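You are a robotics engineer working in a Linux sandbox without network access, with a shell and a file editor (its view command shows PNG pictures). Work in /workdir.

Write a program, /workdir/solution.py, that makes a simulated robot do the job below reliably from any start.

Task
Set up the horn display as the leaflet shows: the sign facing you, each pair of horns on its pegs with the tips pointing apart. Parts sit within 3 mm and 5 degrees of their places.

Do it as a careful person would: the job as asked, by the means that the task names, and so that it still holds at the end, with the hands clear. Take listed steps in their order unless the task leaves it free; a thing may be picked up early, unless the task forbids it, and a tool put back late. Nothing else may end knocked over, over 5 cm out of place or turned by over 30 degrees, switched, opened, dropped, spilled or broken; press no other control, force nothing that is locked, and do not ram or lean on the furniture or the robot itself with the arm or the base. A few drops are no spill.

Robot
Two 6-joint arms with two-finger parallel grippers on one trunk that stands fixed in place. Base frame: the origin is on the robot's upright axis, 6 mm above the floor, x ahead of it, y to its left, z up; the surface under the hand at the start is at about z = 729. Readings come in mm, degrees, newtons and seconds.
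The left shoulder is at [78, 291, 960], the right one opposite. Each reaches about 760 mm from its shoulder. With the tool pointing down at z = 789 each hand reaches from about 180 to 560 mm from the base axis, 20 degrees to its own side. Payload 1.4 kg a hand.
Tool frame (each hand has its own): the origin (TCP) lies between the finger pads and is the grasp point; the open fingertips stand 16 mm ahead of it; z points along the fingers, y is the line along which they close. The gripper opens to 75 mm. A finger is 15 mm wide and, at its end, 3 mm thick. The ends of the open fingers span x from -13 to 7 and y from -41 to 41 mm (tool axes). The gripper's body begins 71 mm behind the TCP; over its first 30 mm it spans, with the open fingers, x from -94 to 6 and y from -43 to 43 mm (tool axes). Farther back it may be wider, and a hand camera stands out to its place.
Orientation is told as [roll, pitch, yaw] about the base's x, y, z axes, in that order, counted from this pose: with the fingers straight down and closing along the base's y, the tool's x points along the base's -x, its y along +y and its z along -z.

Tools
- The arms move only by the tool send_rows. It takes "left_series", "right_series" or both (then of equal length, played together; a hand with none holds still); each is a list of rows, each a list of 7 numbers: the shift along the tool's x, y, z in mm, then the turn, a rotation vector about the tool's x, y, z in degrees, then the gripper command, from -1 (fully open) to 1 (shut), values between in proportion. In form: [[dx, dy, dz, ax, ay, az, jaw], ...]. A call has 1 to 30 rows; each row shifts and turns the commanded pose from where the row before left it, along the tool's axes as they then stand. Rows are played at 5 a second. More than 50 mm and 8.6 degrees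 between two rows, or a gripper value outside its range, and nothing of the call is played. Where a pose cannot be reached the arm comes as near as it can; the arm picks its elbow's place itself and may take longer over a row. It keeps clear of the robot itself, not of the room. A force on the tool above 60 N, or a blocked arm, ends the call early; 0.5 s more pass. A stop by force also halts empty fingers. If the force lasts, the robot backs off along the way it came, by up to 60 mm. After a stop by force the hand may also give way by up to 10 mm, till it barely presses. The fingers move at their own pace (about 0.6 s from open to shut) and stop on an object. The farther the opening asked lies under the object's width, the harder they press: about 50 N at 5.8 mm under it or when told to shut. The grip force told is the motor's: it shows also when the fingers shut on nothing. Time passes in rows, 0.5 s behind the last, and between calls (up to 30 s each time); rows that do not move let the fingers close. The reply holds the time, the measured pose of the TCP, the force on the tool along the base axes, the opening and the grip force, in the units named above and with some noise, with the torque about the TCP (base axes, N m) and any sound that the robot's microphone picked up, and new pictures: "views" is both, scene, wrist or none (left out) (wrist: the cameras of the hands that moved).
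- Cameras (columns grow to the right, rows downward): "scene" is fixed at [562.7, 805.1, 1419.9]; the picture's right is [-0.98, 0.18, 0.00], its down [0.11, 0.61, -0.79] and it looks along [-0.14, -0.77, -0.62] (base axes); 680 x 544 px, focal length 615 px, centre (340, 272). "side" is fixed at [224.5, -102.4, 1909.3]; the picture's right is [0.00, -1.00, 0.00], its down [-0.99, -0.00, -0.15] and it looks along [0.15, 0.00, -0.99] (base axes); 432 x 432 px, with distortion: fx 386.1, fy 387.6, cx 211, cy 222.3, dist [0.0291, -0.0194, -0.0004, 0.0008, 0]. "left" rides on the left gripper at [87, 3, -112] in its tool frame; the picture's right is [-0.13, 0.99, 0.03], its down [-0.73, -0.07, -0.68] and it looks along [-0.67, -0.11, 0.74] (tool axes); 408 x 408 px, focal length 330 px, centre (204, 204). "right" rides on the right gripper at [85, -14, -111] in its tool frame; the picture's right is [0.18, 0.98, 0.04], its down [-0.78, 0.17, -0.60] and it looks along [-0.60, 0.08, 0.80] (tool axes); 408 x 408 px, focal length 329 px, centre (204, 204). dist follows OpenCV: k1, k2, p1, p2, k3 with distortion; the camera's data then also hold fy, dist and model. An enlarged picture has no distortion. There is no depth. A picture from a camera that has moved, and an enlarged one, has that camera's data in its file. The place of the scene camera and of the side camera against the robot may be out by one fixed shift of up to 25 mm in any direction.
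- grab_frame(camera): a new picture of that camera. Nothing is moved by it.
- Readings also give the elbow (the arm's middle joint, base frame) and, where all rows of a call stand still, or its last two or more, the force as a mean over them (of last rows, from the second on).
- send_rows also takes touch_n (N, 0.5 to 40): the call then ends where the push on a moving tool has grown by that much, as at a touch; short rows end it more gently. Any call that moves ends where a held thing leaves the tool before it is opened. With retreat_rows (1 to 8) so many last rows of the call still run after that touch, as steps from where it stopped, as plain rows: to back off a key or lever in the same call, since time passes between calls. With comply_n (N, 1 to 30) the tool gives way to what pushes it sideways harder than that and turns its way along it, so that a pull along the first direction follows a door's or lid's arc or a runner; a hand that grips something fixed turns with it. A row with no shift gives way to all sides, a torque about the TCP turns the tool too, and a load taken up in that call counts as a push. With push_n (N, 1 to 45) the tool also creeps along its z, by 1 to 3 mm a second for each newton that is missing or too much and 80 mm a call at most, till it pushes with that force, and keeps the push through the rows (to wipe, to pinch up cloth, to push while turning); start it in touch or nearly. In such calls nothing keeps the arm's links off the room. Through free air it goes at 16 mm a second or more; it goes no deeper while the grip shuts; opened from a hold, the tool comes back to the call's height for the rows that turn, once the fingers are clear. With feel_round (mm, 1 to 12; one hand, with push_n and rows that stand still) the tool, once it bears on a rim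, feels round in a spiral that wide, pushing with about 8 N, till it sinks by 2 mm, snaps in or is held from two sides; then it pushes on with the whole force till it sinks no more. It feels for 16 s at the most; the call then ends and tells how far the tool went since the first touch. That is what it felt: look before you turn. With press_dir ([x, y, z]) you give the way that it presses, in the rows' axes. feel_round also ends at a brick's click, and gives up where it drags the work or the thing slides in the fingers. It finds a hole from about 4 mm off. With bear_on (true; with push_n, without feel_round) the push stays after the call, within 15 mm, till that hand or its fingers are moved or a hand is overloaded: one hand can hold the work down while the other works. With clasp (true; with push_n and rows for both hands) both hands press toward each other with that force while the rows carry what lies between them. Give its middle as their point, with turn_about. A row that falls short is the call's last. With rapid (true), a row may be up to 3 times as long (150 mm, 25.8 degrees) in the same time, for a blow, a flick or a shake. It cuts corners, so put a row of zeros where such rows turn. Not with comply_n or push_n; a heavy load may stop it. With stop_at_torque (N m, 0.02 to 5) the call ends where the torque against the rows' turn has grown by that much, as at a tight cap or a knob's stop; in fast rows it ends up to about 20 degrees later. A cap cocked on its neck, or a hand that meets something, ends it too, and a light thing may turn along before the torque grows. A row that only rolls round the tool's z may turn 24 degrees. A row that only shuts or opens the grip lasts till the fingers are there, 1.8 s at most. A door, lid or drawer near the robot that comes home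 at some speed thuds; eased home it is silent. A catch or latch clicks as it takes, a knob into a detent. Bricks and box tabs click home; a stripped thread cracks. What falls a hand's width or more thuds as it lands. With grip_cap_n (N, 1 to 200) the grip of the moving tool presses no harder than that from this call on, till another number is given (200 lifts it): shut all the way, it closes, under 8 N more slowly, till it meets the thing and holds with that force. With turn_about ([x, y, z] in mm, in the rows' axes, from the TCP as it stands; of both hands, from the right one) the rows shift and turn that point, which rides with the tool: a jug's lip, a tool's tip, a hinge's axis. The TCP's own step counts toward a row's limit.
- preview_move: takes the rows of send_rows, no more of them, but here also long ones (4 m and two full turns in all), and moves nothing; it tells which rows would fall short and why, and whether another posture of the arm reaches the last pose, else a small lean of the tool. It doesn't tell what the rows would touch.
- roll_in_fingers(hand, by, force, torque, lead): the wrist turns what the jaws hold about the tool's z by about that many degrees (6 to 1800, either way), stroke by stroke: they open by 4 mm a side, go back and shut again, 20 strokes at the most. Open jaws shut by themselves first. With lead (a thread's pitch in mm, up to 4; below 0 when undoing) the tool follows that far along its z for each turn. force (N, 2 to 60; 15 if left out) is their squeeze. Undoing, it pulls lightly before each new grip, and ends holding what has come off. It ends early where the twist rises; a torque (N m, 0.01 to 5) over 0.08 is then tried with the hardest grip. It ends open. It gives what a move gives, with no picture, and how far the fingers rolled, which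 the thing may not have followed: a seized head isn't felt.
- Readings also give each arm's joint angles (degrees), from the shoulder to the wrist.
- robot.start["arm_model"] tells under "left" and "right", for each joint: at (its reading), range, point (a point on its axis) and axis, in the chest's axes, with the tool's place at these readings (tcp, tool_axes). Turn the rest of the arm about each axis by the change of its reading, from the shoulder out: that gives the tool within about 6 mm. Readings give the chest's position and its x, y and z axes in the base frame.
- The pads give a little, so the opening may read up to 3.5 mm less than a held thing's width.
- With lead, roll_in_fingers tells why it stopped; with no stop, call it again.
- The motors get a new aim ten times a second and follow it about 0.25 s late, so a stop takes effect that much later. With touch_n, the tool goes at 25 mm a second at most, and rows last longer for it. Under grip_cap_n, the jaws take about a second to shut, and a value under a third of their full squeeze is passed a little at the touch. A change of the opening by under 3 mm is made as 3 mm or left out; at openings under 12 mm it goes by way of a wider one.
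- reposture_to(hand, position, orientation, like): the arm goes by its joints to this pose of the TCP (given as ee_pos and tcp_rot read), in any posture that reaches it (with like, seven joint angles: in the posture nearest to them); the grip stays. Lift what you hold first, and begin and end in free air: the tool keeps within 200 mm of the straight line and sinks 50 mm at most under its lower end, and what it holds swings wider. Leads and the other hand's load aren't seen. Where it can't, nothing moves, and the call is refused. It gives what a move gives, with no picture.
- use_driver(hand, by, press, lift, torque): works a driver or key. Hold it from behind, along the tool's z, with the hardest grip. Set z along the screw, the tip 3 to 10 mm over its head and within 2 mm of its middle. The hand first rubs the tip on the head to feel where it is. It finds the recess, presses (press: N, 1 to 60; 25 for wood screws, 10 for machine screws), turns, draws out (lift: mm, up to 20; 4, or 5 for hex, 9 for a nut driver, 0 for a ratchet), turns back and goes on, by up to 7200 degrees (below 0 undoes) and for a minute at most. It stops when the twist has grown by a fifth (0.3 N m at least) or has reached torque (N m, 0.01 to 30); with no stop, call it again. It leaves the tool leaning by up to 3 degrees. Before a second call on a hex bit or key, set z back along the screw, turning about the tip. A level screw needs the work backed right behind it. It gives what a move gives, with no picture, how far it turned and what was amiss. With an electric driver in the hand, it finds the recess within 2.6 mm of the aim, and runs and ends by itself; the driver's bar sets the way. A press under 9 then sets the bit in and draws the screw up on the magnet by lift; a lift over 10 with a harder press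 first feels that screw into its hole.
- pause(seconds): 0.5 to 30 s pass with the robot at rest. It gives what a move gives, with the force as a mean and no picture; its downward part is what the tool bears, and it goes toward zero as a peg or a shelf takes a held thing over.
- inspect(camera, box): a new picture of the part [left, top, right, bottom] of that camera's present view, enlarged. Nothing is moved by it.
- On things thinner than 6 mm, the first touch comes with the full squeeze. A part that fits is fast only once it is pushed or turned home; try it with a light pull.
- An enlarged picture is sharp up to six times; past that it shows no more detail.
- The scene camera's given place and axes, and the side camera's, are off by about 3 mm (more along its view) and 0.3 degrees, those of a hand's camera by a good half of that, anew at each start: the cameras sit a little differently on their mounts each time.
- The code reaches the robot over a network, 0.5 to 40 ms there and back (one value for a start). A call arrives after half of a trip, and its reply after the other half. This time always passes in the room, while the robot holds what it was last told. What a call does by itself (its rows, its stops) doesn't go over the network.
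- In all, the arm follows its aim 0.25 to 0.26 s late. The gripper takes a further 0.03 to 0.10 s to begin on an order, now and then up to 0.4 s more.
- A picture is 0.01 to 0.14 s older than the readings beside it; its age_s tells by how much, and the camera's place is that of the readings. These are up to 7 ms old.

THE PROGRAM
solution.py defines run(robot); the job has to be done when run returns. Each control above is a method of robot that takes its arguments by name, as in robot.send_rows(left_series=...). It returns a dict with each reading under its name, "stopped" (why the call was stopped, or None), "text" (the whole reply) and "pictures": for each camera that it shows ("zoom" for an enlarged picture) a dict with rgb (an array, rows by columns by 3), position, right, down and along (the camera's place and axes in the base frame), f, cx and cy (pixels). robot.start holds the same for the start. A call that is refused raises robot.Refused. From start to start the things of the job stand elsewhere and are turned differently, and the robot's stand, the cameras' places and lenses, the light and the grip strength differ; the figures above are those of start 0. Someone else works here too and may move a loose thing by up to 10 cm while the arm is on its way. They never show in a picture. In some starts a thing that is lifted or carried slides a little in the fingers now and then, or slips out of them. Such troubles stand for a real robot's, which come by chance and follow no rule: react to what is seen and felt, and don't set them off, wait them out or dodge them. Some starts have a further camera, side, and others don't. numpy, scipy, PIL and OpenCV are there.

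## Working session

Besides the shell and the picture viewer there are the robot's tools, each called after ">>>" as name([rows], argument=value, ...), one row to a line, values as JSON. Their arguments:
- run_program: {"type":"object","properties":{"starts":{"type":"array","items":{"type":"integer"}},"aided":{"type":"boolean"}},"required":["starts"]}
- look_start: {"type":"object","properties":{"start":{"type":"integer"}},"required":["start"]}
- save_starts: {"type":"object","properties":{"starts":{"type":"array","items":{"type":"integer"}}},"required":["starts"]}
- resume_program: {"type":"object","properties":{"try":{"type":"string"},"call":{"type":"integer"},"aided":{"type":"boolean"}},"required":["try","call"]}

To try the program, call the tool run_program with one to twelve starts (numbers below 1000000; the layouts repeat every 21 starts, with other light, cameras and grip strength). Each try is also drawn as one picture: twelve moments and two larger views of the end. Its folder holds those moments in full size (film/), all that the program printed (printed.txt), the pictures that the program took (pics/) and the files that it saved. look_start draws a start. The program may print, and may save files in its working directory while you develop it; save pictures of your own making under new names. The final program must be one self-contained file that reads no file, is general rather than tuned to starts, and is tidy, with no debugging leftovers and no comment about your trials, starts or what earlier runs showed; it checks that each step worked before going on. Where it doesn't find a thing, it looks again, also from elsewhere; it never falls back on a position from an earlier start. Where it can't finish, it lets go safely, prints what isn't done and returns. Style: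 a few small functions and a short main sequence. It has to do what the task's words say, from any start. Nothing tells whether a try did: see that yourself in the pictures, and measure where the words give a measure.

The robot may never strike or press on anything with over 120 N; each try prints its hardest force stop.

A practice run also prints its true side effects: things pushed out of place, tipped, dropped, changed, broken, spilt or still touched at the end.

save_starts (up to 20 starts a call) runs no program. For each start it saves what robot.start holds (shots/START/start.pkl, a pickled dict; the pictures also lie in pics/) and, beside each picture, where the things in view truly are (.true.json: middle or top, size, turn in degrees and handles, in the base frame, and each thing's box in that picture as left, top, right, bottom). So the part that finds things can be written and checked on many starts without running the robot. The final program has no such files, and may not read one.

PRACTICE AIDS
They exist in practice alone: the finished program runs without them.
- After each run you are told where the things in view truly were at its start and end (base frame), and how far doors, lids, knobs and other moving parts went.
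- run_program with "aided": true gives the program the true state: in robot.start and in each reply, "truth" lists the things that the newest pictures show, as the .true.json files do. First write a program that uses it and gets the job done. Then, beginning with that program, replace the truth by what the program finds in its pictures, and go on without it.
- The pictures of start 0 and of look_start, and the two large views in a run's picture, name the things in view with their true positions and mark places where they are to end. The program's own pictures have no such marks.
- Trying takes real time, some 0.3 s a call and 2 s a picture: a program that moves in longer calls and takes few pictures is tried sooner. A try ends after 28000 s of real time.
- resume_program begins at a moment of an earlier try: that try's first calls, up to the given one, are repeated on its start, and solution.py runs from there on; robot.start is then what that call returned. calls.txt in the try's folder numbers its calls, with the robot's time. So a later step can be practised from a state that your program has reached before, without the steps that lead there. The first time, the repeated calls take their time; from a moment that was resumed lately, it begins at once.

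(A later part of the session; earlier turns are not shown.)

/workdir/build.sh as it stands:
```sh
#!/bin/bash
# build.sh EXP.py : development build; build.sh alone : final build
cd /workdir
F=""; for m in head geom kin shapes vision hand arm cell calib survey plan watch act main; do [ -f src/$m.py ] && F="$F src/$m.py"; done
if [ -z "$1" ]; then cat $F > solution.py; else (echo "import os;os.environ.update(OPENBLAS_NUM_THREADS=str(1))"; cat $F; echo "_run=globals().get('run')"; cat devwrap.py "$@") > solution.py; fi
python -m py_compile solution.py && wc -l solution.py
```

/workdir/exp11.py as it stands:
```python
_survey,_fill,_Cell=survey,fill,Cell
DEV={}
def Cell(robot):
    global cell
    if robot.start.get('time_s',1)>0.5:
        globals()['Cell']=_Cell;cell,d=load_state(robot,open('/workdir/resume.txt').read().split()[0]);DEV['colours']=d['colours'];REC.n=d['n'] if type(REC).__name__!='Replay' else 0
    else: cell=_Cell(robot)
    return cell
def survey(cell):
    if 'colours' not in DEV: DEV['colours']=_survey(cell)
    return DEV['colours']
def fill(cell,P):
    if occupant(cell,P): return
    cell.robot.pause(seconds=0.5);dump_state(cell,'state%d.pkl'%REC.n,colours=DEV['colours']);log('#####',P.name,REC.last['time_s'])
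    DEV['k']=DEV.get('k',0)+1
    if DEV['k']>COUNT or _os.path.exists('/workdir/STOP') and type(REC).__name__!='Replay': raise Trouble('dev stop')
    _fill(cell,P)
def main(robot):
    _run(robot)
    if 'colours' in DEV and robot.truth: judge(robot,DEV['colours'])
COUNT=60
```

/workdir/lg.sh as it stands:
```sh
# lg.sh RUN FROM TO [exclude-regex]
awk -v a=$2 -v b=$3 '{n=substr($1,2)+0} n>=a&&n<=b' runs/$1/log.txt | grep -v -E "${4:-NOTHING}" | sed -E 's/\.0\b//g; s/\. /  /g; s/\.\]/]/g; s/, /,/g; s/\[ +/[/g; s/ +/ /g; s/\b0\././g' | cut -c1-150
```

```bash
cd /workdir && grep -E "CHECK right white" runs/023_start27/log.txt; bash lg.sh 023_start27 1885 2400 'meas|ease|off|settle|rub|CHECK|grip|down' | head -40; sed -i 's/^COUNT=60/COUNT=5/' exp11.py; bash build.sh exp11.py; rm -f STOP
```

```text
[1862] CHECK right white horn 0.81 [-0.  -0.1  3.3  0.2  1.  -0. ]
[2292] CHECK right white horn 0.82 [-0.3 -0.6  2.7 -0.9  1.2  1.8]
[2372] CHECK right white horn 0.75 [0.2 0.5 3.2 0.1 1.1 1.6]
[1885] ##### right white horn 2161.2
[1885] == mount 1.44 left horn white [-1.2 -4.8 23.1] [2.5 6.8 -6.9] [0 0 0]
[1920] PLUNGED 0 [-.6 -2.4 8 -.6 -2.4 8 ] rim 11.26 push [1.2 -2.6 1.8] drift [.6 -.5] F[.1,-.8,1.1] g29.6/16 lag[4.6 -1.1 2.3]
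[1921] righted [3.4 .3 6.6 -.1 .2 -0 ] F[-.7,.7,-.6] g29.6/16 lag[3.8 .2 .9]
[1934] AUDIT .7 [-.3 .3 2.8 -.7 1.7 .1]
[1934] == mount 1.36 left horn white [.5 -6.2 19 ] [2.7 6.9 -6.8] [0 0 0]
[1969] PLUNGED 0 [-.7 -.7 5.2 -.7 -.7 5.2] rim 11.26 push [2.3 -.6 1.1] drift [.6 -.5] F[-1,-.2,.7] g30/17 lag[5.6 .7 .5]
[1970] righted [.8 .2 5.4 .1 .9 .1] F[-1.1,1.3,.2] g30/17 lag[4.2 1.1 .7]
[1980] AUDIT .75 [.2 -.1 2.4 -.7 1.6 -1.3]
[1980] == mount 1.48 left horn white [-1.2 -4.8 23.1] [2.5 6.8 -6.9] [0 0 0]
[2016] PLUNGED 0 [-.4 -.5 7.3 -.4 -.5 7.3] rim 11.26 push [1.3 -1.8 .3] drift [.6 -.5] F[-.3,-1.5,-.2] g29.6/16 lag[4.3 -.7 .3]
[2017] righted [.4 .8 6.5 .3 .1 .2] F[-.7,.2,-.1] g29.6/16 lag[4.2 .9 -.5]
[2029] AUDIT .72 [-.4 .2 2.5 -.6 1.6 -1.3]
[2029] == mount .19 left horn white [-.3 -6.2 20.4] [2.3 6.7 -7 ] [0 0 0]
[2063] PLUNGED 0 [-.5 -.8 6.9 -.5 -.8 6.9] rim 11.26 push [.9 -2 .9] drift [.6 -.5] F[1.2,.4,.3] g29.6/16 lag[5.5 -1.5 -.2]
[2064] righted [1.4 -0 5.5 .5 .2 .1] F[-2,1.8,-.1] g29.6/17 lag[4.8 -.4 -1.7]
[2074] AUDIT .73 [-1.4 -.1 3.2 -.4 1.6 -.9]
[2074] == mount 1.05 left horn white [.1 -7.5 19.4] [2.3 6.8 -7 ] [0 0 0]
[2108] PLUNGED 0 [-.5 -1.4 6.4 -.5 -1.4 6.4] rim 11.26 push [.8 -1.1 2 ] drift [.6 -.5] F[-.8,.5,.8] g30/17 lag[6.7 -1.8 .9]
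[2109] righted [.8 .2 5.2 .7 .4 0 ] F[-1.6,2.1,-.2] g30/17 lag[6.4 -.3 -.3]
[2120] AUDIT .68 [-.7 -0 2.6 -1.1 2.2 1.1]
[2120] == mount 1.49 left horn white [-1.4 -5.2 22.5] [2.8 7.4 -6.1] [0 0 0]
[2158] PLUNGED 0 [-.8 -1 5.1 -.8 -1 5.1] rim 11.26 push [2 -.8 1.6] drift [.6 -.5] F[2.2,-.9,-1.4] g29.6/16 lag[7.7 -1.4 1.2]
[2159] righted [.7 .2 5.1 -.1 .2 -0 ] F[-1,.5,-.1] g29.6/17 lag[6.7 -.5 1.2]
[2170] AUDIT .68 [-.2 -.7 2.3 -1.1 1.7 -1.2]
[2170] == mount -.34 left horn white [-1.9 -4.8 19.8] [2.8 7.4 -6.1] [0 0 0]
[2204] PLUNGED 0 [-.7 -.2 9 -.7 -.2 9 ] rim 11.26 push [1.2 .1 3.5] drift [.5 -.5] F[.3,-.1,.6] g30/17 lag[7.5 -.1 2.4]
[2215] PLUNGED 1 [-.1 .2 9.8 -.1 .2 9.8] rim 11.26 push [.8 -.7 2.1] drift [.5 -.5] F[.6,-1.3,.3] g30/16 lag[6.2 -.3 1.2]
[2226] PLUNGED 2 [-.4 -.1 9.4 -.4 -.1 9.4] rim 11.26 push [1.1 -3.1 3.6] drift [.5 -.5] F[.3,-1.1,.5] g30/17 lag[6.9 -2.3 2.8]
[2237] PLUNGED 3 [-0 -.7 6.3 -0 -.7 6.3] rim 11.26 push [.8 -1.8 1.2] drift [.5 -.5] F[-.2,-1.2,-.3] g30/16 lag[6.6 -.7 .2]
[2238] righted [1.2 -.2 5.5 -0 -0 .2] F[-1.5,.7,-.2] g30/17 lag[5.4 .4 -.6]
[2249] AUDIT .72 [.1 .1 2.1 -1.6 1.3 -2.2]
[2249] == mount 1.48 left horn white [-1.2 -4.8 23.1] [2.5 6.8 -6.9] [0 0 0]
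[2271] AUDIT .79 [.1 -.7 1.9 -1.5 1 .8]
[2311] ##### right white horn 2643.2
[2311] == mount -1.16 left horn white [-.3 -3.6 23.1] [2.5 6.8 -6.9] [0 0 0]
[2344] PLUNGED 0 [-.6 -.7 7.5 -.6 -.7 7.5] rim 11.26 push [1.4 -1.2 .9] drift [.6 -.5] F[-.4,1.7,.5] g29.2/18 lag[7 -1.4 1.6]
[2345] righted [.9 .1 7.2 -.1 .1 .1] F[-1.7,1.1,.4] g29.2/18 lag[6.2 -.4 1.3]
[2356] AUDIT .73 [0 .1 1.8 -1.3 1.6 1.4]
2403 solution.py
```

>>> run_program(starts=[42,48,50,52,53,55,35,28,43], aided=true)

```text
start 42: the program ran to its end; ended at 827 s after 873 calls; force stops 0; side effects: none; picture: runs/024_start42/film.png
truly, at the start (base frame, mm): stepped side middle [581.0, 57.0, 823.0], turned 83.0 degrees; peg shelf middle [382.0, 53.0, 759.0], turned -97.0 degrees; stepped side middle [529.0, -338.0, 823.0], turned 83.0 degrees; peg shelf middle [338.0, -283.0, 759.0], turned 83.0 degrees; stall sign middle [418.0, -123.0, 778.0], turned 83.0 degrees; black stall horn middle [613.0, 270.0, 774.0], turned 154.0 degrees; black stall horn middle [479.0, 203.0, 774.0], turned -156.0 degrees; red stall horn middle [625.0, 124.0, 774.0], turned -162.0 degrees; red stall horn middle [467.0, -536.0, 774.0], turned -13.0 degrees; gold stall horn middle [504.0, 361.0, 741.0], turned -162.0 degrees; gold stall horn middle [571.0, 123.0, 774.0], turned -146.0 degrees; green stall horn middle [532.0, -513.0, 774.0], turned 92.0 degrees; green stall horn middle [415.0, -316.0, 774.0], turned -17.0 degrees; white stall horn middle [358.0, -515.0, 774.0], turned 61.0 degrees; white stall horn middle [656.0, -547.0, 745.0], turned -96.0 degrees; blue stall horn middle [678.0, 232.0, 774.0], turned 124.0 degrees
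truly, at the end (base frame, mm): stepped side middle [590.0, -12.0, 827.0], turned -97.0 degrees; peg shelf middle [530.0, -137.0, 807.0], turned -97.0 degrees; stepped side middle [556.0, -273.0, 827.0], turned -97.0 degrees; peg shelf middle [585.0, -144.0, 851.0], turned 82.0 degrees; stall sign middle [627.0, -154.0, 923.0], turned -97.0 degrees; black stall horn middle [613.0, 270.0, 774.0], turned 154.0 degrees; black stall horn middle [479.0, 203.0, 774.0], turned -156.0 degrees; red stall horn middle [625.0, 124.0, 774.0], turned -162.0 degrees; red stall horn middle [467.0, -536.0, 774.0], turned -13.0 degrees; gold stall horn middle [504.0, 361.0, 741.0], turned -162.0 degrees; gold stall horn middle [571.0, 123.0, 774.0], turned -146.0 degrees; green stall horn middle [532.0, -513.0, 774.0], turned 92.0 degrees; green stall horn middle [415.0, -316.0, 774.0], turned -17.0 degrees; white stall horn middle [358.0, -515.0, 774.0], turned 61.0 degrees; white stall horn middle [656.0, -547.0, 745.0], turned -96.0 degrees; blue stall horn middle [678.0, 232.0, 774.0], turned 124.0 degrees
Giving up: dev stop.
Not done: sign, left black horn, right red horn, right black horn, left red horn, left gold horn, right green horn, right gold horn, left green horn, left white horn, right blue horn, right white horn, left blue horn.
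TRUE 0/0 0/0 2/0 1/-1 11/0 303/-149 337/174 352/31 322/-155 183/-139 150/170 240/41 196/-10 494/68 502/-49 435/-112 445/131
calls 873 real 1187 cpu 112 MB 209

start 48: the program ran to its end; ended at 661 s after 706 calls; force stops 0; side effects: none; picture: runs/024_start48/film.png
truly, at the start (base frame, mm): stepped side middle [601.0, 68.0, 833.0], turned 80.0 degrees; peg shelf middle [389.0, 65.0, 771.0], turned 78.0 degrees; stepped side middle [534.0, -316.0, 833.0], turned 80.0 degrees; peg shelf middle [342.0, -243.0, 771.0], turned 80.0 degrees; stall sign middle [434.0, -101.0, 789.0], turned 80.0 degrees; black stall horn middle [551.0, 213.0, 786.0], turned -56.0 degrees; black stall horn middle [516.0, -509.0, 786.0], turned 65.0 degrees; blue stall horn middle [469.0, -370.0, 786.0], turned 157.0 degrees; blue stall horn middle [637.0, 231.0, 786.0], turned -144.0 degrees; red stall horn middle [667.0, 118.0, 786.0], turned -174.0 degrees; red stall horn middle [705.0, 255.0, 786.0], turned 152.0 degrees; green stall horn middle [323.0, -456.0, 786.0], turned 135.0 degrees; green stall horn middle [450.0, 394.0, 753.0], turned -105.0 degrees; white stall horn middle [578.0, -431.0, 786.0], turned -152.0 degrees; white stall horn middle [393.0, -328.0, 786.0], turned 39.0 degrees; gold stall horn middle [441.0, 273.0, 786.0], turned 14.0 degrees
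truly, at the end (base frame, mm): stepped side middle [607.0, 0.0, 838.0], turned -100.0 degrees; peg shelf middle [543.0, -120.0, 817.0], turned 80.0 degrees; stepped side middle [562.0, -254.0, 838.0], turned -100.0 degrees; peg shelf middle [597.0, -129.0, 861.0], turned -100.0 degrees; stall sign middle [638.0, -135.0, 922.0], turned -100.0 degrees; black stall horn middle [551.0, 213.0, 786.0], turned -56.0 degrees; black stall horn middle [516.0, -509.0, 786.0], turned 65.0 degrees; blue stall horn middle [469.0, -370.0, 786.0], turned 157.0 degrees; blue stall horn middle [637.0, 231.0, 786.0], turned -144.0 degrees; red stall horn middle [667.0, 118.0, 786.0], turned -174.0 degrees; red stall horn middle [705.0, 255.0, 786.0], turned 152.0 degrees; green stall horn middle [323.0, -456.0, 786.0], turned 135.0 degrees; green stall horn middle [450.0, 394.0, 753.0], turned -105.0 degrees; white stall horn middle [578.0, -431.0, 786.0], turned -152.0 degrees; white stall horn middle [393.0, -328.0, 786.0], turned 39.0 degrees; gold stall horn middle [441.0, 273.0, 786.0], turned 14.0 degrees
Giving up: dev stop.
Not done: left black horn, right blue horn, right black horn, left blue horn, left red horn, right green horn, right red horn, left green horn, left white horn, right gold horn, right white horn, left gold horn.
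TRUE 0/0 0/0 0/0 0/0 2/0 282/-46 217/-13 333/134 266/167 195/-164 327/-35 247/16 379/145 327/49 473/-156 269/-131 416/24
calls 706 real 995 cpu 102 MB 212

start 50: the program ran to its end; ended at 674 s after 665 calls; force stops 0; side effects: none; picture: runs/024_start50/film.png
truly, at the start (base frame, mm): stepped side middle [478.0, -38.0, 827.0], turned 78.0 degrees; peg shelf middle [287.0, -26.0, 765.0], turned 78.0 degrees; stepped side middle [395.0, -414.0, 827.0], turned 78.0 degrees; peg shelf middle [216.0, -345.0, 765.0], turned 78.0 degrees; stall sign middle [306.0, -197.0, 784.0], turned 78.0 degrees; black stall horn middle [443.0, 98.0, 780.0], turned -88.0 degrees; black stall horn middle [401.0, -657.0, 770.0], turned 103.0 degrees; gold stall horn middle [342.0, 284.0, 748.0], turned 137.0 degrees; gold stall horn middle [228.0, -568.0, 780.0], turned -57.0 degrees; red stall horn middle [584.0, 134.0, 780.0], turned -173.0 degrees; red stall horn middle [546.0, 57.0, 780.0], turned -157.0 degrees; green stall horn middle [167.0, -520.0, 780.0], turned -137.0 degrees; green stall horn middle [442.0, 282.0, 748.0], turned -118.0 degrees; white stall horn middle [395.0, -574.0, 780.0], turned 26.0 degrees; white stall horn middle [396.0, -451.0, 780.0], turned -140.0 degrees; blue stall horn middle [341.0, -646.0, 770.0], turned 156.0 degrees
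truly, at the end (base frame, mm): stepped side middle [426.0, -354.0, 832.0], turned -102.0 degrees; peg shelf middle [414.0, -221.0, 811.0], turned 77.0 degrees; stepped side middle [481.0, -106.0, 832.0], turned -102.0 degrees; peg shelf middle [466.0, -233.0, 855.0], turned -102.0 degrees; stall sign middle [506.0, -240.0, 914.0], turned -103.0 degrees; black stall horn middle [443.0, 98.0, 780.0], turned -88.0 degrees; black stall horn middle [401.0, -657.0, 770.0], turned 103.0 degrees; gold stall horn middle [342.0, 284.0, 748.0], turned 137.0 degrees; gold stall horn middle [228.0, -568.0, 780.0], turned -57.0 degrees; red stall horn middle [584.0, 134.0, 780.0], turned -173.0 degrees; red stall horn middle [546.0, 57.0, 780.0], turned -157.0 degrees; green stall horn middle [167.0, -520.0, 780.0], turned -137.0 degrees; green stall horn middle [442.0, 282.0, 748.0], turned -118.0 degrees; white stall horn middle [395.0, -574.0, 780.0], turned 26.0 degrees; white stall horn middle [396.0, -451.0, 780.0], turned -140.0 degrees; blue stall horn middle [341.0, -646.0, 770.0], turned 156.0 degrees
Giving up: dev stop.
Not done: left black horn, right gold horn, right black horn, left gold horn, left red horn, right green horn, right red horn, left green horn, left white horn, right blue horn, right white horn, left blue horn.
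TRUE 0/1 0/1 1/-0 1/1 2/-0 269/-75 348/136 320/105 397/-44 231/-144 317/56 285/36 366/-124 329/-127 351/-11 274/53 408/169
calls 665 real 1055 cpu 114 MB 312

start 52: the program ran to its end; ended at 826 s after 906 calls; force stops 0; side effects: none; picture: runs/024_start52/film.png
truly, at the start (base frame, mm): stepped side middle [561.0, 257.0, 837.0], turned 101.0 degrees; peg shelf middle [363.0, 213.0, 773.0], turned 99.0 degrees; stepped side middle [635.0, -133.0, 837.0], turned 101.0 degrees; peg shelf middle [438.0, -140.0, 773.0], turned 101.0 degrees; stall sign middle [463.0, 37.0, 792.0], turned 101.0 degrees; black stall horn middle [307.0, 417.0, 789.0], turned 100.0 degrees; black stall horn middle [475.0, -328.0, 789.0], turned -125.0 degrees; gold stall horn middle [736.0, -295.0, 789.0], turned -48.0 degrees; gold stall horn middle [679.0, -330.0, 789.0], turned 69.0 degrees; blue stall horn middle [441.0, 369.0, 789.0], turned 63.0 degrees; blue stall horn middle [604.0, 449.0, 789.0], turned 106.0 degrees; green stall horn middle [658.0, 331.0, 778.0], turned 28.0 degrees; green stall horn middle [436.0, 290.0, 789.0], turned -15.0 degrees; white stall horn middle [551.0, -359.0, 789.0], turned 126.0 degrees; white stall horn middle [421.0, 426.0, 789.0], turned 171.0 degrees; red stall horn middle [531.0, -183.0, 789.0], turned 26.0 degrees
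truly, at the end (base frame, mm): stepped side middle [639.0, -63.0, 842.0], turned -79.0 degrees; peg shelf middle [573.0, 58.0, 821.0], turned 101.0 degrees; stepped side middle [590.0, 194.0, 842.0], turned -79.0 degrees; peg shelf middle [627.0, 69.0, 866.0], turned 101.0 degrees; stall sign middle [668.0, 77.0, 937.0], turned -79.0 degrees; black stall horn middle [307.0, 417.0, 789.0], turned 100.0 degrees; black stall horn middle [475.0, -328.0, 789.0], turned -125.0 degrees; gold stall horn middle [736.0, -295.0, 789.0], turned -48.0 degrees; gold stall horn middle [679.0, -330.0, 789.0], turned 69.0 degrees; blue stall horn middle [441.0, 369.0, 789.0], turned 63.0 degrees; blue stall horn middle [604.0, 449.0, 789.0], turned 106.0 degrees; green stall horn middle [658.0, 331.0, 778.0], turned 28.0 degrees; green stall horn middle [436.0, 290.0, 789.0], turned -15.0 degrees; white stall horn middle [551.0, -359.0, 789.0], turned 126.0 degrees; white stall horn middle [421.0, 426.0, 789.0], turned 171.0 degrees; red stall horn middle [531.0, -183.0, 789.0], turned 26.0 degrees
Giving up: dev stop.
Not done: sign, left black horn, right gold horn, right black horn, left gold horn, left blue horn, right green horn, right blue horn, left green horn, left white horn, right red horn, right white horn, left red horn.
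TRUE 0/0 0/0 1/0 1/0 9/0 413/89 308/121 460/-91 364/-59 258/52 363/154 314/-128 306/-26 301/160 142/-165 360/-20 200/15
calls 906 real 1223 cpu 95 MB 229

start 53: the program ran to its end; ended at 526 s after 531 calls; force stops 0; side effects: none; picture: runs/024_start53/film.png
truly, at the start (base frame, mm): stepped side middle [554.0, 44.0, 830.0], turned 80.0 degrees; peg shelf middle [361.0, 50.0, 768.0], turned 81.0 degrees; stepped side middle [485.0, -339.0, 830.0], turned 80.0 degrees; peg shelf middle [287.0, -283.0, 768.0], turned 83.0 degrees; stall sign middle [387.0, -123.0, 786.0], turned 80.0 degrees; black stall horn middle [504.0, -538.0, 783.0], turned -171.0 degrees; black stall horn middle [512.0, 200.0, 783.0], turned -85.0 degrees; red stall horn middle [547.0, -439.0, 783.0], turned 166.0 degrees; red stall horn middle [352.0, -316.0, 783.0], turned 160.0 degrees; blue stall horn middle [592.0, 222.0, 783.0], turned -44.0 degrees; blue stall horn middle [636.0, 105.0, 783.0], turned -18.0 degrees; green stall horn middle [752.0, 172.0, 750.0], turned 74.0 degrees; green stall horn middle [602.0, 278.0, 772.0], turned -52.0 degrees; white stall horn middle [426.0, -566.0, 772.0], turned 179.0 degrees; white stall horn middle [338.0, -397.0, 783.0], turned 10.0 degrees; gold stall horn middle [424.0, 226.0, 783.0], turned -53.0 degrees
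truly, at the end (base frame, mm): stepped side middle [560.0, -24.0, 835.0], turned -100.0 degrees; peg shelf middle [496.0, -144.0, 815.0], turned 80.0 degrees; stepped side middle [514.0, -277.0, 835.0], turned -100.0 degrees; peg shelf middle [550.0, -153.0, 858.0], turned 80.0 degrees; stall sign middle [590.0, -159.0, 919.0], turned -100.0 degrees; black stall horn middle [504.0, -538.0, 783.0], turned -171.0 degrees; black stall horn middle [512.0, 200.0, 783.0], turned -85.0 degrees; red stall horn middle [547.0, -439.0, 783.0], turned 166.0 degrees; red stall horn middle [352.0, -316.0, 783.0], turned 160.0 degrees; blue stall horn middle [592.0, 222.0, 783.0], turned -44.0 degrees; blue stall horn middle [636.0, 105.0, 783.0], turned -18.0 degrees; green stall horn middle [752.0, 172.0, 750.0], turned 74.0 degrees; green stall horn middle [602.0, 278.0, 772.0], turned -52.0 degrees; white stall horn middle [426.0, -566.0, 772.0], turned 179.0 degrees; white stall horn middle [338.0, -397.0, 783.0], turned 10.0 degrees; gold stall horn middle [424.0, 226.0, 783.0], turned -53.0 degrees
At the right side: something is in the way to the side.
Giving up: dev stop.
Not done: left black horn, right red horn, right black horn, left red horn, left blue horn, right green horn, right blue horn, left green horn, left white horn, right gold horn, right white horn, left gold horn.
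TRUE 0/0 0/0 2/0 1/0 1/0 290/-75 223/-10 342/105 257/170 212/-8 496/-96t103 263/172 444/84t103 373/20 448/137 315/-160 391/-43
calls 531 real 810 cpu 96 MB 223

start 55: the program ran to its end; ended at 826 s after 978 calls; force stops 0; side effects: none; picture: runs/024_start55/film.png
truly, at the start (base frame, mm): stepped side middle [480.0, 92.0, 826.0], turned 87.0 degrees; peg shelf middle [296.0, 73.0, 767.0], turned 87.0 degrees; stepped side middle [463.0, -279.0, 826.0], turned 87.0 degrees; peg shelf middle [294.0, -240.0, 767.0], turned 88.0 degrees; stall sign middle [343.0, -87.0, 784.0], turned 87.0 degrees; black stall horn middle [533.0, 332.0, 771.0], turned -126.0 degrees; black stall horn middle [484.0, 218.0, 781.0], turned -133.0 degrees; blue stall horn middle [376.0, 130.0, 781.0], turned -91.0 degrees; blue stall horn middle [378.0, -369.0, 781.0], turned 48.0 degrees; red stall horn middle [435.0, -449.0, 781.0], turned -174.0 degrees; red stall horn middle [442.0, -323.0, 781.0], turned -178.0 degrees; green stall horn middle [297.0, 369.0, 750.0], turned 153.0 degrees; green stall horn middle [569.0, 183.0, 781.0], turned 103.0 degrees; white stall horn middle [282.0, -493.0, 771.0], turned -78.0 degrees; white stall horn middle [548.0, -579.0, 750.0], turned 107.0 degrees; gold stall horn middle [381.0, 391.0, 750.0], turned -168.0 degrees
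truly, at the end (base frame, mm): stepped side middle [494.0, 29.0, 831.0], turned -92.0 degrees; peg shelf middle [449.0, -92.0, 811.0], turned 87.0 degrees; stepped side middle [483.0, -216.0, 831.0], turned -92.0 degrees; peg shelf middle [500.0, -94.0, 853.0], turned 87.0 degrees; stall sign middle [539.0, -99.0, 920.0], turned -92.0 degrees; black stall horn middle [533.0, 332.0, 771.0], turned -126.0 degrees; black stall horn middle [484.0, 218.0, 781.0], turned -133.0 degrees; blue stall horn middle [376.0, 130.0, 781.0], turned -91.0 degrees; blue stall horn middle [378.0, -369.0, 781.0], turned 48.0 degrees; red stall horn middle [435.0, -449.0, 781.0], turned -174.0 degrees; red stall horn middle [442.0, -323.0, 781.0], turned -178.0 degrees; green stall horn middle [297.0, 369.0, 750.0], turned 153.0 degrees; green stall horn middle [569.0, 183.0, 781.0], turned 103.0 degrees; white stall horn middle [282.0, -493.0, 771.0], turned -78.0 degrees; white stall horn middle [548.0, -579.0, 750.0], turned 107.0 degrees; gold stall horn middle [381.0, 391.0, 750.0], turned -168.0 degrees
Giving up: dev stop.
Not done: sign, left black horn, right blue horn, right black horn, left blue horn, left red horn, right green horn, right red horn, left green horn, left white horn, right gold horn, right white horn, left gold horn.
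TRUE 0/1 0/1 1/-0 1/-0 9/1 249/-130 246/-129 301/50 292/51 323/-175 386/-74 268/5 333/106 504/-75 568/15t103 449/105 513/-165t103
calls 978 real 1236 cpu 131 MB 210

start 35: the program ran to its end; ended at 932 s after 1112 calls; force stops 0; side effects: none; picture: runs/024_start35/film.png
truly, at the start (base frame, mm): stepped side middle [550.0, 169.0, 823.0], turned 90.0 degrees; peg shelf middle [345.0, 155.0, 759.0], turned 93.0 degrees; stepped side middle [568.0, -199.0, 823.0], turned 92.0 degrees; peg shelf middle [357.0, -168.0, 759.0], turned 98.0 degrees; stall sign middle [422.0, -5.0, 778.0], turned 92.0 degrees; black stall horn middle [719.0, 421.0, 741.0], turned -113.0 degrees; black stall horn middle [346.0, 374.0, 774.0], turned -41.0 degrees; gold stall horn middle [387.0, -385.0, 774.0], turned -87.0 degrees; gold stall horn middle [497.0, -407.0, 774.0], turned 64.0 degrees; red stall horn middle [561.0, 253.0, 774.0], turned 171.0 degrees; red stall horn middle [484.0, 390.0, 774.0], turned 72.0 degrees; green stall horn middle [521.0, -361.0, 774.0], turned -140.0 degrees; green stall horn middle [588.0, -313.0, 774.0], turned 134.0 degrees; white stall horn middle [612.0, 361.0, 774.0], turned -75.0 degrees; white stall horn middle [452.0, -238.0, 774.0], turned 84.0 degrees; blue stall horn middle [738.0, -400.0, 741.0], turned 120.0 degrees
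truly, at the end (base frame, mm): stepped side middle [572.0, 131.0, 828.0], turned -88.0 degrees; peg shelf middle [591.0, 1.0, 852.0], turned 93.0 degrees; stepped side middle [584.0, -131.0, 828.0], turned -88.0 degrees; peg shelf middle [535.0, -2.0, 807.0], turned 93.0 degrees; stall sign middle [632.0, 6.0, 923.0], turned -88.0 degrees; black stall horn middle [719.0, 421.0, 741.0], turned -113.0 degrees; black stall horn middle [346.0, 374.0, 774.0], turned -41.0 degrees; gold stall horn middle [387.0, -385.0, 774.0], turned -87.0 degrees; gold stall horn middle [497.0, -407.0, 774.0], turned 64.0 degrees; red stall horn middle [561.0, 253.0, 774.0], turned 171.0 degrees; red stall horn middle [484.0, 390.0, 774.0], turned 72.0 degrees; green stall horn middle [521.0, -361.0, 774.0], turned -140.0 degrees; green stall horn middle [588.0, -313.0, 774.0], turned 134.0 degrees; white stall horn middle [612.0, 361.0, 774.0], turned -75.0 degrees; white stall horn middle [452.0, -238.0, 774.0], turned 84.0 degrees; blue stall horn middle [738.0, -400.0, 741.0], turned 120.0 degrees
At the left side: the side is stuck.
At the left side: the side has slid in the fingers.
At the upper shelf: the shelf did not go into its joints.
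Giving up: dev stop.
Not done: sign, left black horn, right gold horn, right black horn, left gold horn, left red horn, right green horn, right red horn, left green horn, left white horn, right blue horn, right white horn, left blue horn.
TRUE 0/-1 0/-1 1/0 1/0 10/-1 382/-116t97 349/-119 434/136 403/61 179/168 234/-49 234/-12 291/131 307/-78 400/-63t110 267/-99 449/117t110
calls 1112 real 1381 cpu 143 MB 214

start 28: the program ran to its end; ended at 640 s after 731 calls; force stops 0; side effects: none; picture: runs/024_start28/film.png
truly, at the start (base frame, mm): stepped side middle [481.0, 327.0, 830.0], turned 101.0 degrees; peg shelf middle [288.0, 263.0, 768.0], turned 104.0 degrees; stepped side middle [554.0, -50.0, 830.0], turned -79.0 degrees; peg shelf middle [355.0, -65.0, 768.0], turned 104.0 degrees; stall sign middle [387.0, 113.0, 787.0], turned 101.0 degrees; black stall horn middle [559.0, 399.0, 783.0], turned -56.0 degrees; black stall horn middle [655.0, -121.0, 783.0], turned -22.0 degrees; gold stall horn middle [368.0, 416.0, 783.0], turned -27.0 degrees; gold stall horn middle [539.0, -106.0, 783.0], turned -109.0 degrees; red stall horn middle [356.0, 482.0, 783.0], turned 172.0 degrees; red stall horn middle [273.0, 440.0, 783.0], turned -21.0 degrees; green stall horn middle [450.0, 504.0, 783.0], turned -145.0 degrees; green stall horn middle [353.0, 286.0, 783.0], turned 105.0 degrees; white stall horn middle [674.0, -274.0, 773.0], turned 167.0 degrees; white stall horn middle [486.0, -296.0, 773.0], turned 110.0 degrees; blue stall horn middle [640.0, -184.0, 783.0], turned 106.0 degrees
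truly, at the end (base frame, mm): stepped side middle [559.0, 17.0, 835.0], turned -79.0 degrees; peg shelf middle [547.0, 144.0, 858.0], turned 101.0 degrees; stepped side middle [511.0, 266.0, 835.0], turned -79.0 degrees; peg shelf middle [494.0, 134.0, 815.0], turned 101.0 degrees; stall sign middle [587.0, 152.0, 917.0], turned -79.0 degrees; black stall horn middle [559.0, 399.0, 783.0], turned -56.0 degrees; black stall horn middle [655.0, -121.0, 783.0], turned -22.0 degrees; gold stall horn middle [368.0, 416.0, 783.0], turned -27.0 degrees; gold stall horn middle [539.0, -106.0, 783.0], turned -109.0 degrees; red stall horn middle [356.0, 482.0, 783.0], turned 172.0 degrees; red stall horn middle [273.0, 440.0, 783.0], turned -21.0 degrees; green stall horn middle [450.0, 504.0, 783.0], turned -145.0 degrees; green stall horn middle [353.0, 286.0, 783.0], turned 105.0 degrees; white stall horn middle [674.0, -274.0, 773.0], turned 167.0 degrees; white stall horn middle [486.0, -296.0, 773.0], turned 110.0 degrees; blue stall horn middle [640.0, -184.0, 783.0], turned 106.0 degrees
Giving up: dev stop.
Not done: left black horn, right gold horn, right black horn, left gold horn, left red horn, right green horn, right red horn, left green horn, left white horn, right blue horn, right white horn, left blue horn.
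TRUE 0/0 0/0 1/0 1/0 1/0 201/-67 196/60 249/113 244/-120 295/161 294/-86 350/-19 243/94 511/99 286/-85 453/-81 338/95
calls 731 real 996 cpu 102 MB 234

start 43: the program ran to its end; ended at 958 s after 1126 calls; force stops 0; side effects: none; picture: runs/024_start43/film.png
truly, at the start (base frame, mm): stepped side middle [600.0, 113.0, 818.0], turned 88.0 degrees; peg shelf middle [378.0, 122.0, 759.0], turned 99.0 degrees; stepped side middle [560.0, -238.0, 818.0], turned 86.0 degrees; peg shelf middle [380.0, -199.0, 759.0], turned -94.0 degrees; stall sign middle [444.0, -45.0, 777.0], turned 86.0 degrees; black stall horn middle [674.0, 352.0, 763.0], turned -151.0 degrees; black stall horn middle [580.0, 283.0, 773.0], turned -138.0 degrees; red stall horn middle [583.0, -442.0, 773.0], turned -134.0 degrees; red stall horn middle [639.0, 270.0, 773.0], turned 68.0 degrees; gold stall horn middle [472.0, 253.0, 773.0], turned 83.0 degrees; gold stall horn middle [448.0, -476.0, 763.0], turned -5.0 degrees; green stall horn middle [471.0, -327.0, 773.0], turned 74.0 degrees; green stall horn middle [610.0, 366.0, 763.0], turned -103.0 degrees; white stall horn middle [556.0, -382.0, 773.0], turned -72.0 degrees; white stall horn middle [349.0, -403.0, 773.0], turned -119.0 degrees; blue stall horn middle [504.0, -453.0, 763.0], turned -53.0 degrees
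truly, at the end (base frame, mm): stepped side middle [596.0, 67.0, 823.0], turned -94.0 degrees; peg shelf middle [600.0, -56.0, 845.0], turned 86.0 degrees; stepped side middle [580.0, -177.0, 823.0], turned -94.0 degrees; peg shelf middle [549.0, -52.0, 803.0], turned -94.0 degrees; stall sign middle [639.0, -57.0, 902.0], turned -94.0 degrees; black stall horn middle [674.0, 352.0, 763.0], turned -151.0 degrees; black stall horn middle [580.0, 283.0, 773.0], turned -138.0 degrees; red stall horn middle [583.0, -442.0, 773.0], turned -134.0 degrees; red stall horn middle [639.0, 270.0, 773.0], turned 68.0 degrees; gold stall horn middle [472.0, 253.0, 773.0], turned 83.0 degrees; gold stall horn middle [448.0, -476.0, 763.0], turned -5.0 degrees; green stall horn middle [471.0, -327.0, 773.0], turned 74.0 degrees; green stall horn middle [610.0, 366.0, 763.0], turned -103.0 degrees; white stall horn middle [556.0, -382.0, 773.0], turned -72.0 degrees; white stall horn middle [349.0, -403.0, 773.0], turned -119.0 degrees; blue stall horn middle [504.0, -453.0, 763.0], turned -53.0 degrees
At the upper shelf: the right arm was stopped (out of reach).
At the sign: the sign did not go into its joints.
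At the sign: the sign did not go into its joints.
Giving up: dev stop.
Not done: left black horn, right red horn, right black horn, left red horn, left gold horn, right green horn, right gold horn, left green horn, left white horn, right blue horn, right white horn, left blue horn.
TRUE 0/-0 0/-0 1/-0 0/-0 2/-0 275/-134 318/50 326/46 371/-130 243/87 211/-102 293/-93 263/78 422/-68 320/131 367/112 376/-49
calls 1126 real 1632 cpu 134 MB 219
```

```bash
cd /workdir && ls runs | tail -12 && wc -l src/*.py
```

```text
023_start32
023_start34
023_start35
024_start28
024_start35
024_start42
024_start43
024_start48
024_start50
024_start52
024_start53
024_start55
   290 src/act.py
   176 src/arm.py
   144 src/calib.py
   176 src/cell.py
    67 src/geom.py
    58 src/hand.py
    12 src/head.py
    50 src/kin.py
   128 src/main.py
   277 src/plan.py
   254 src/shapes.py
   291 src/survey.py
   250 src/vision.py
   127 src/watch.py
  2300 total
```

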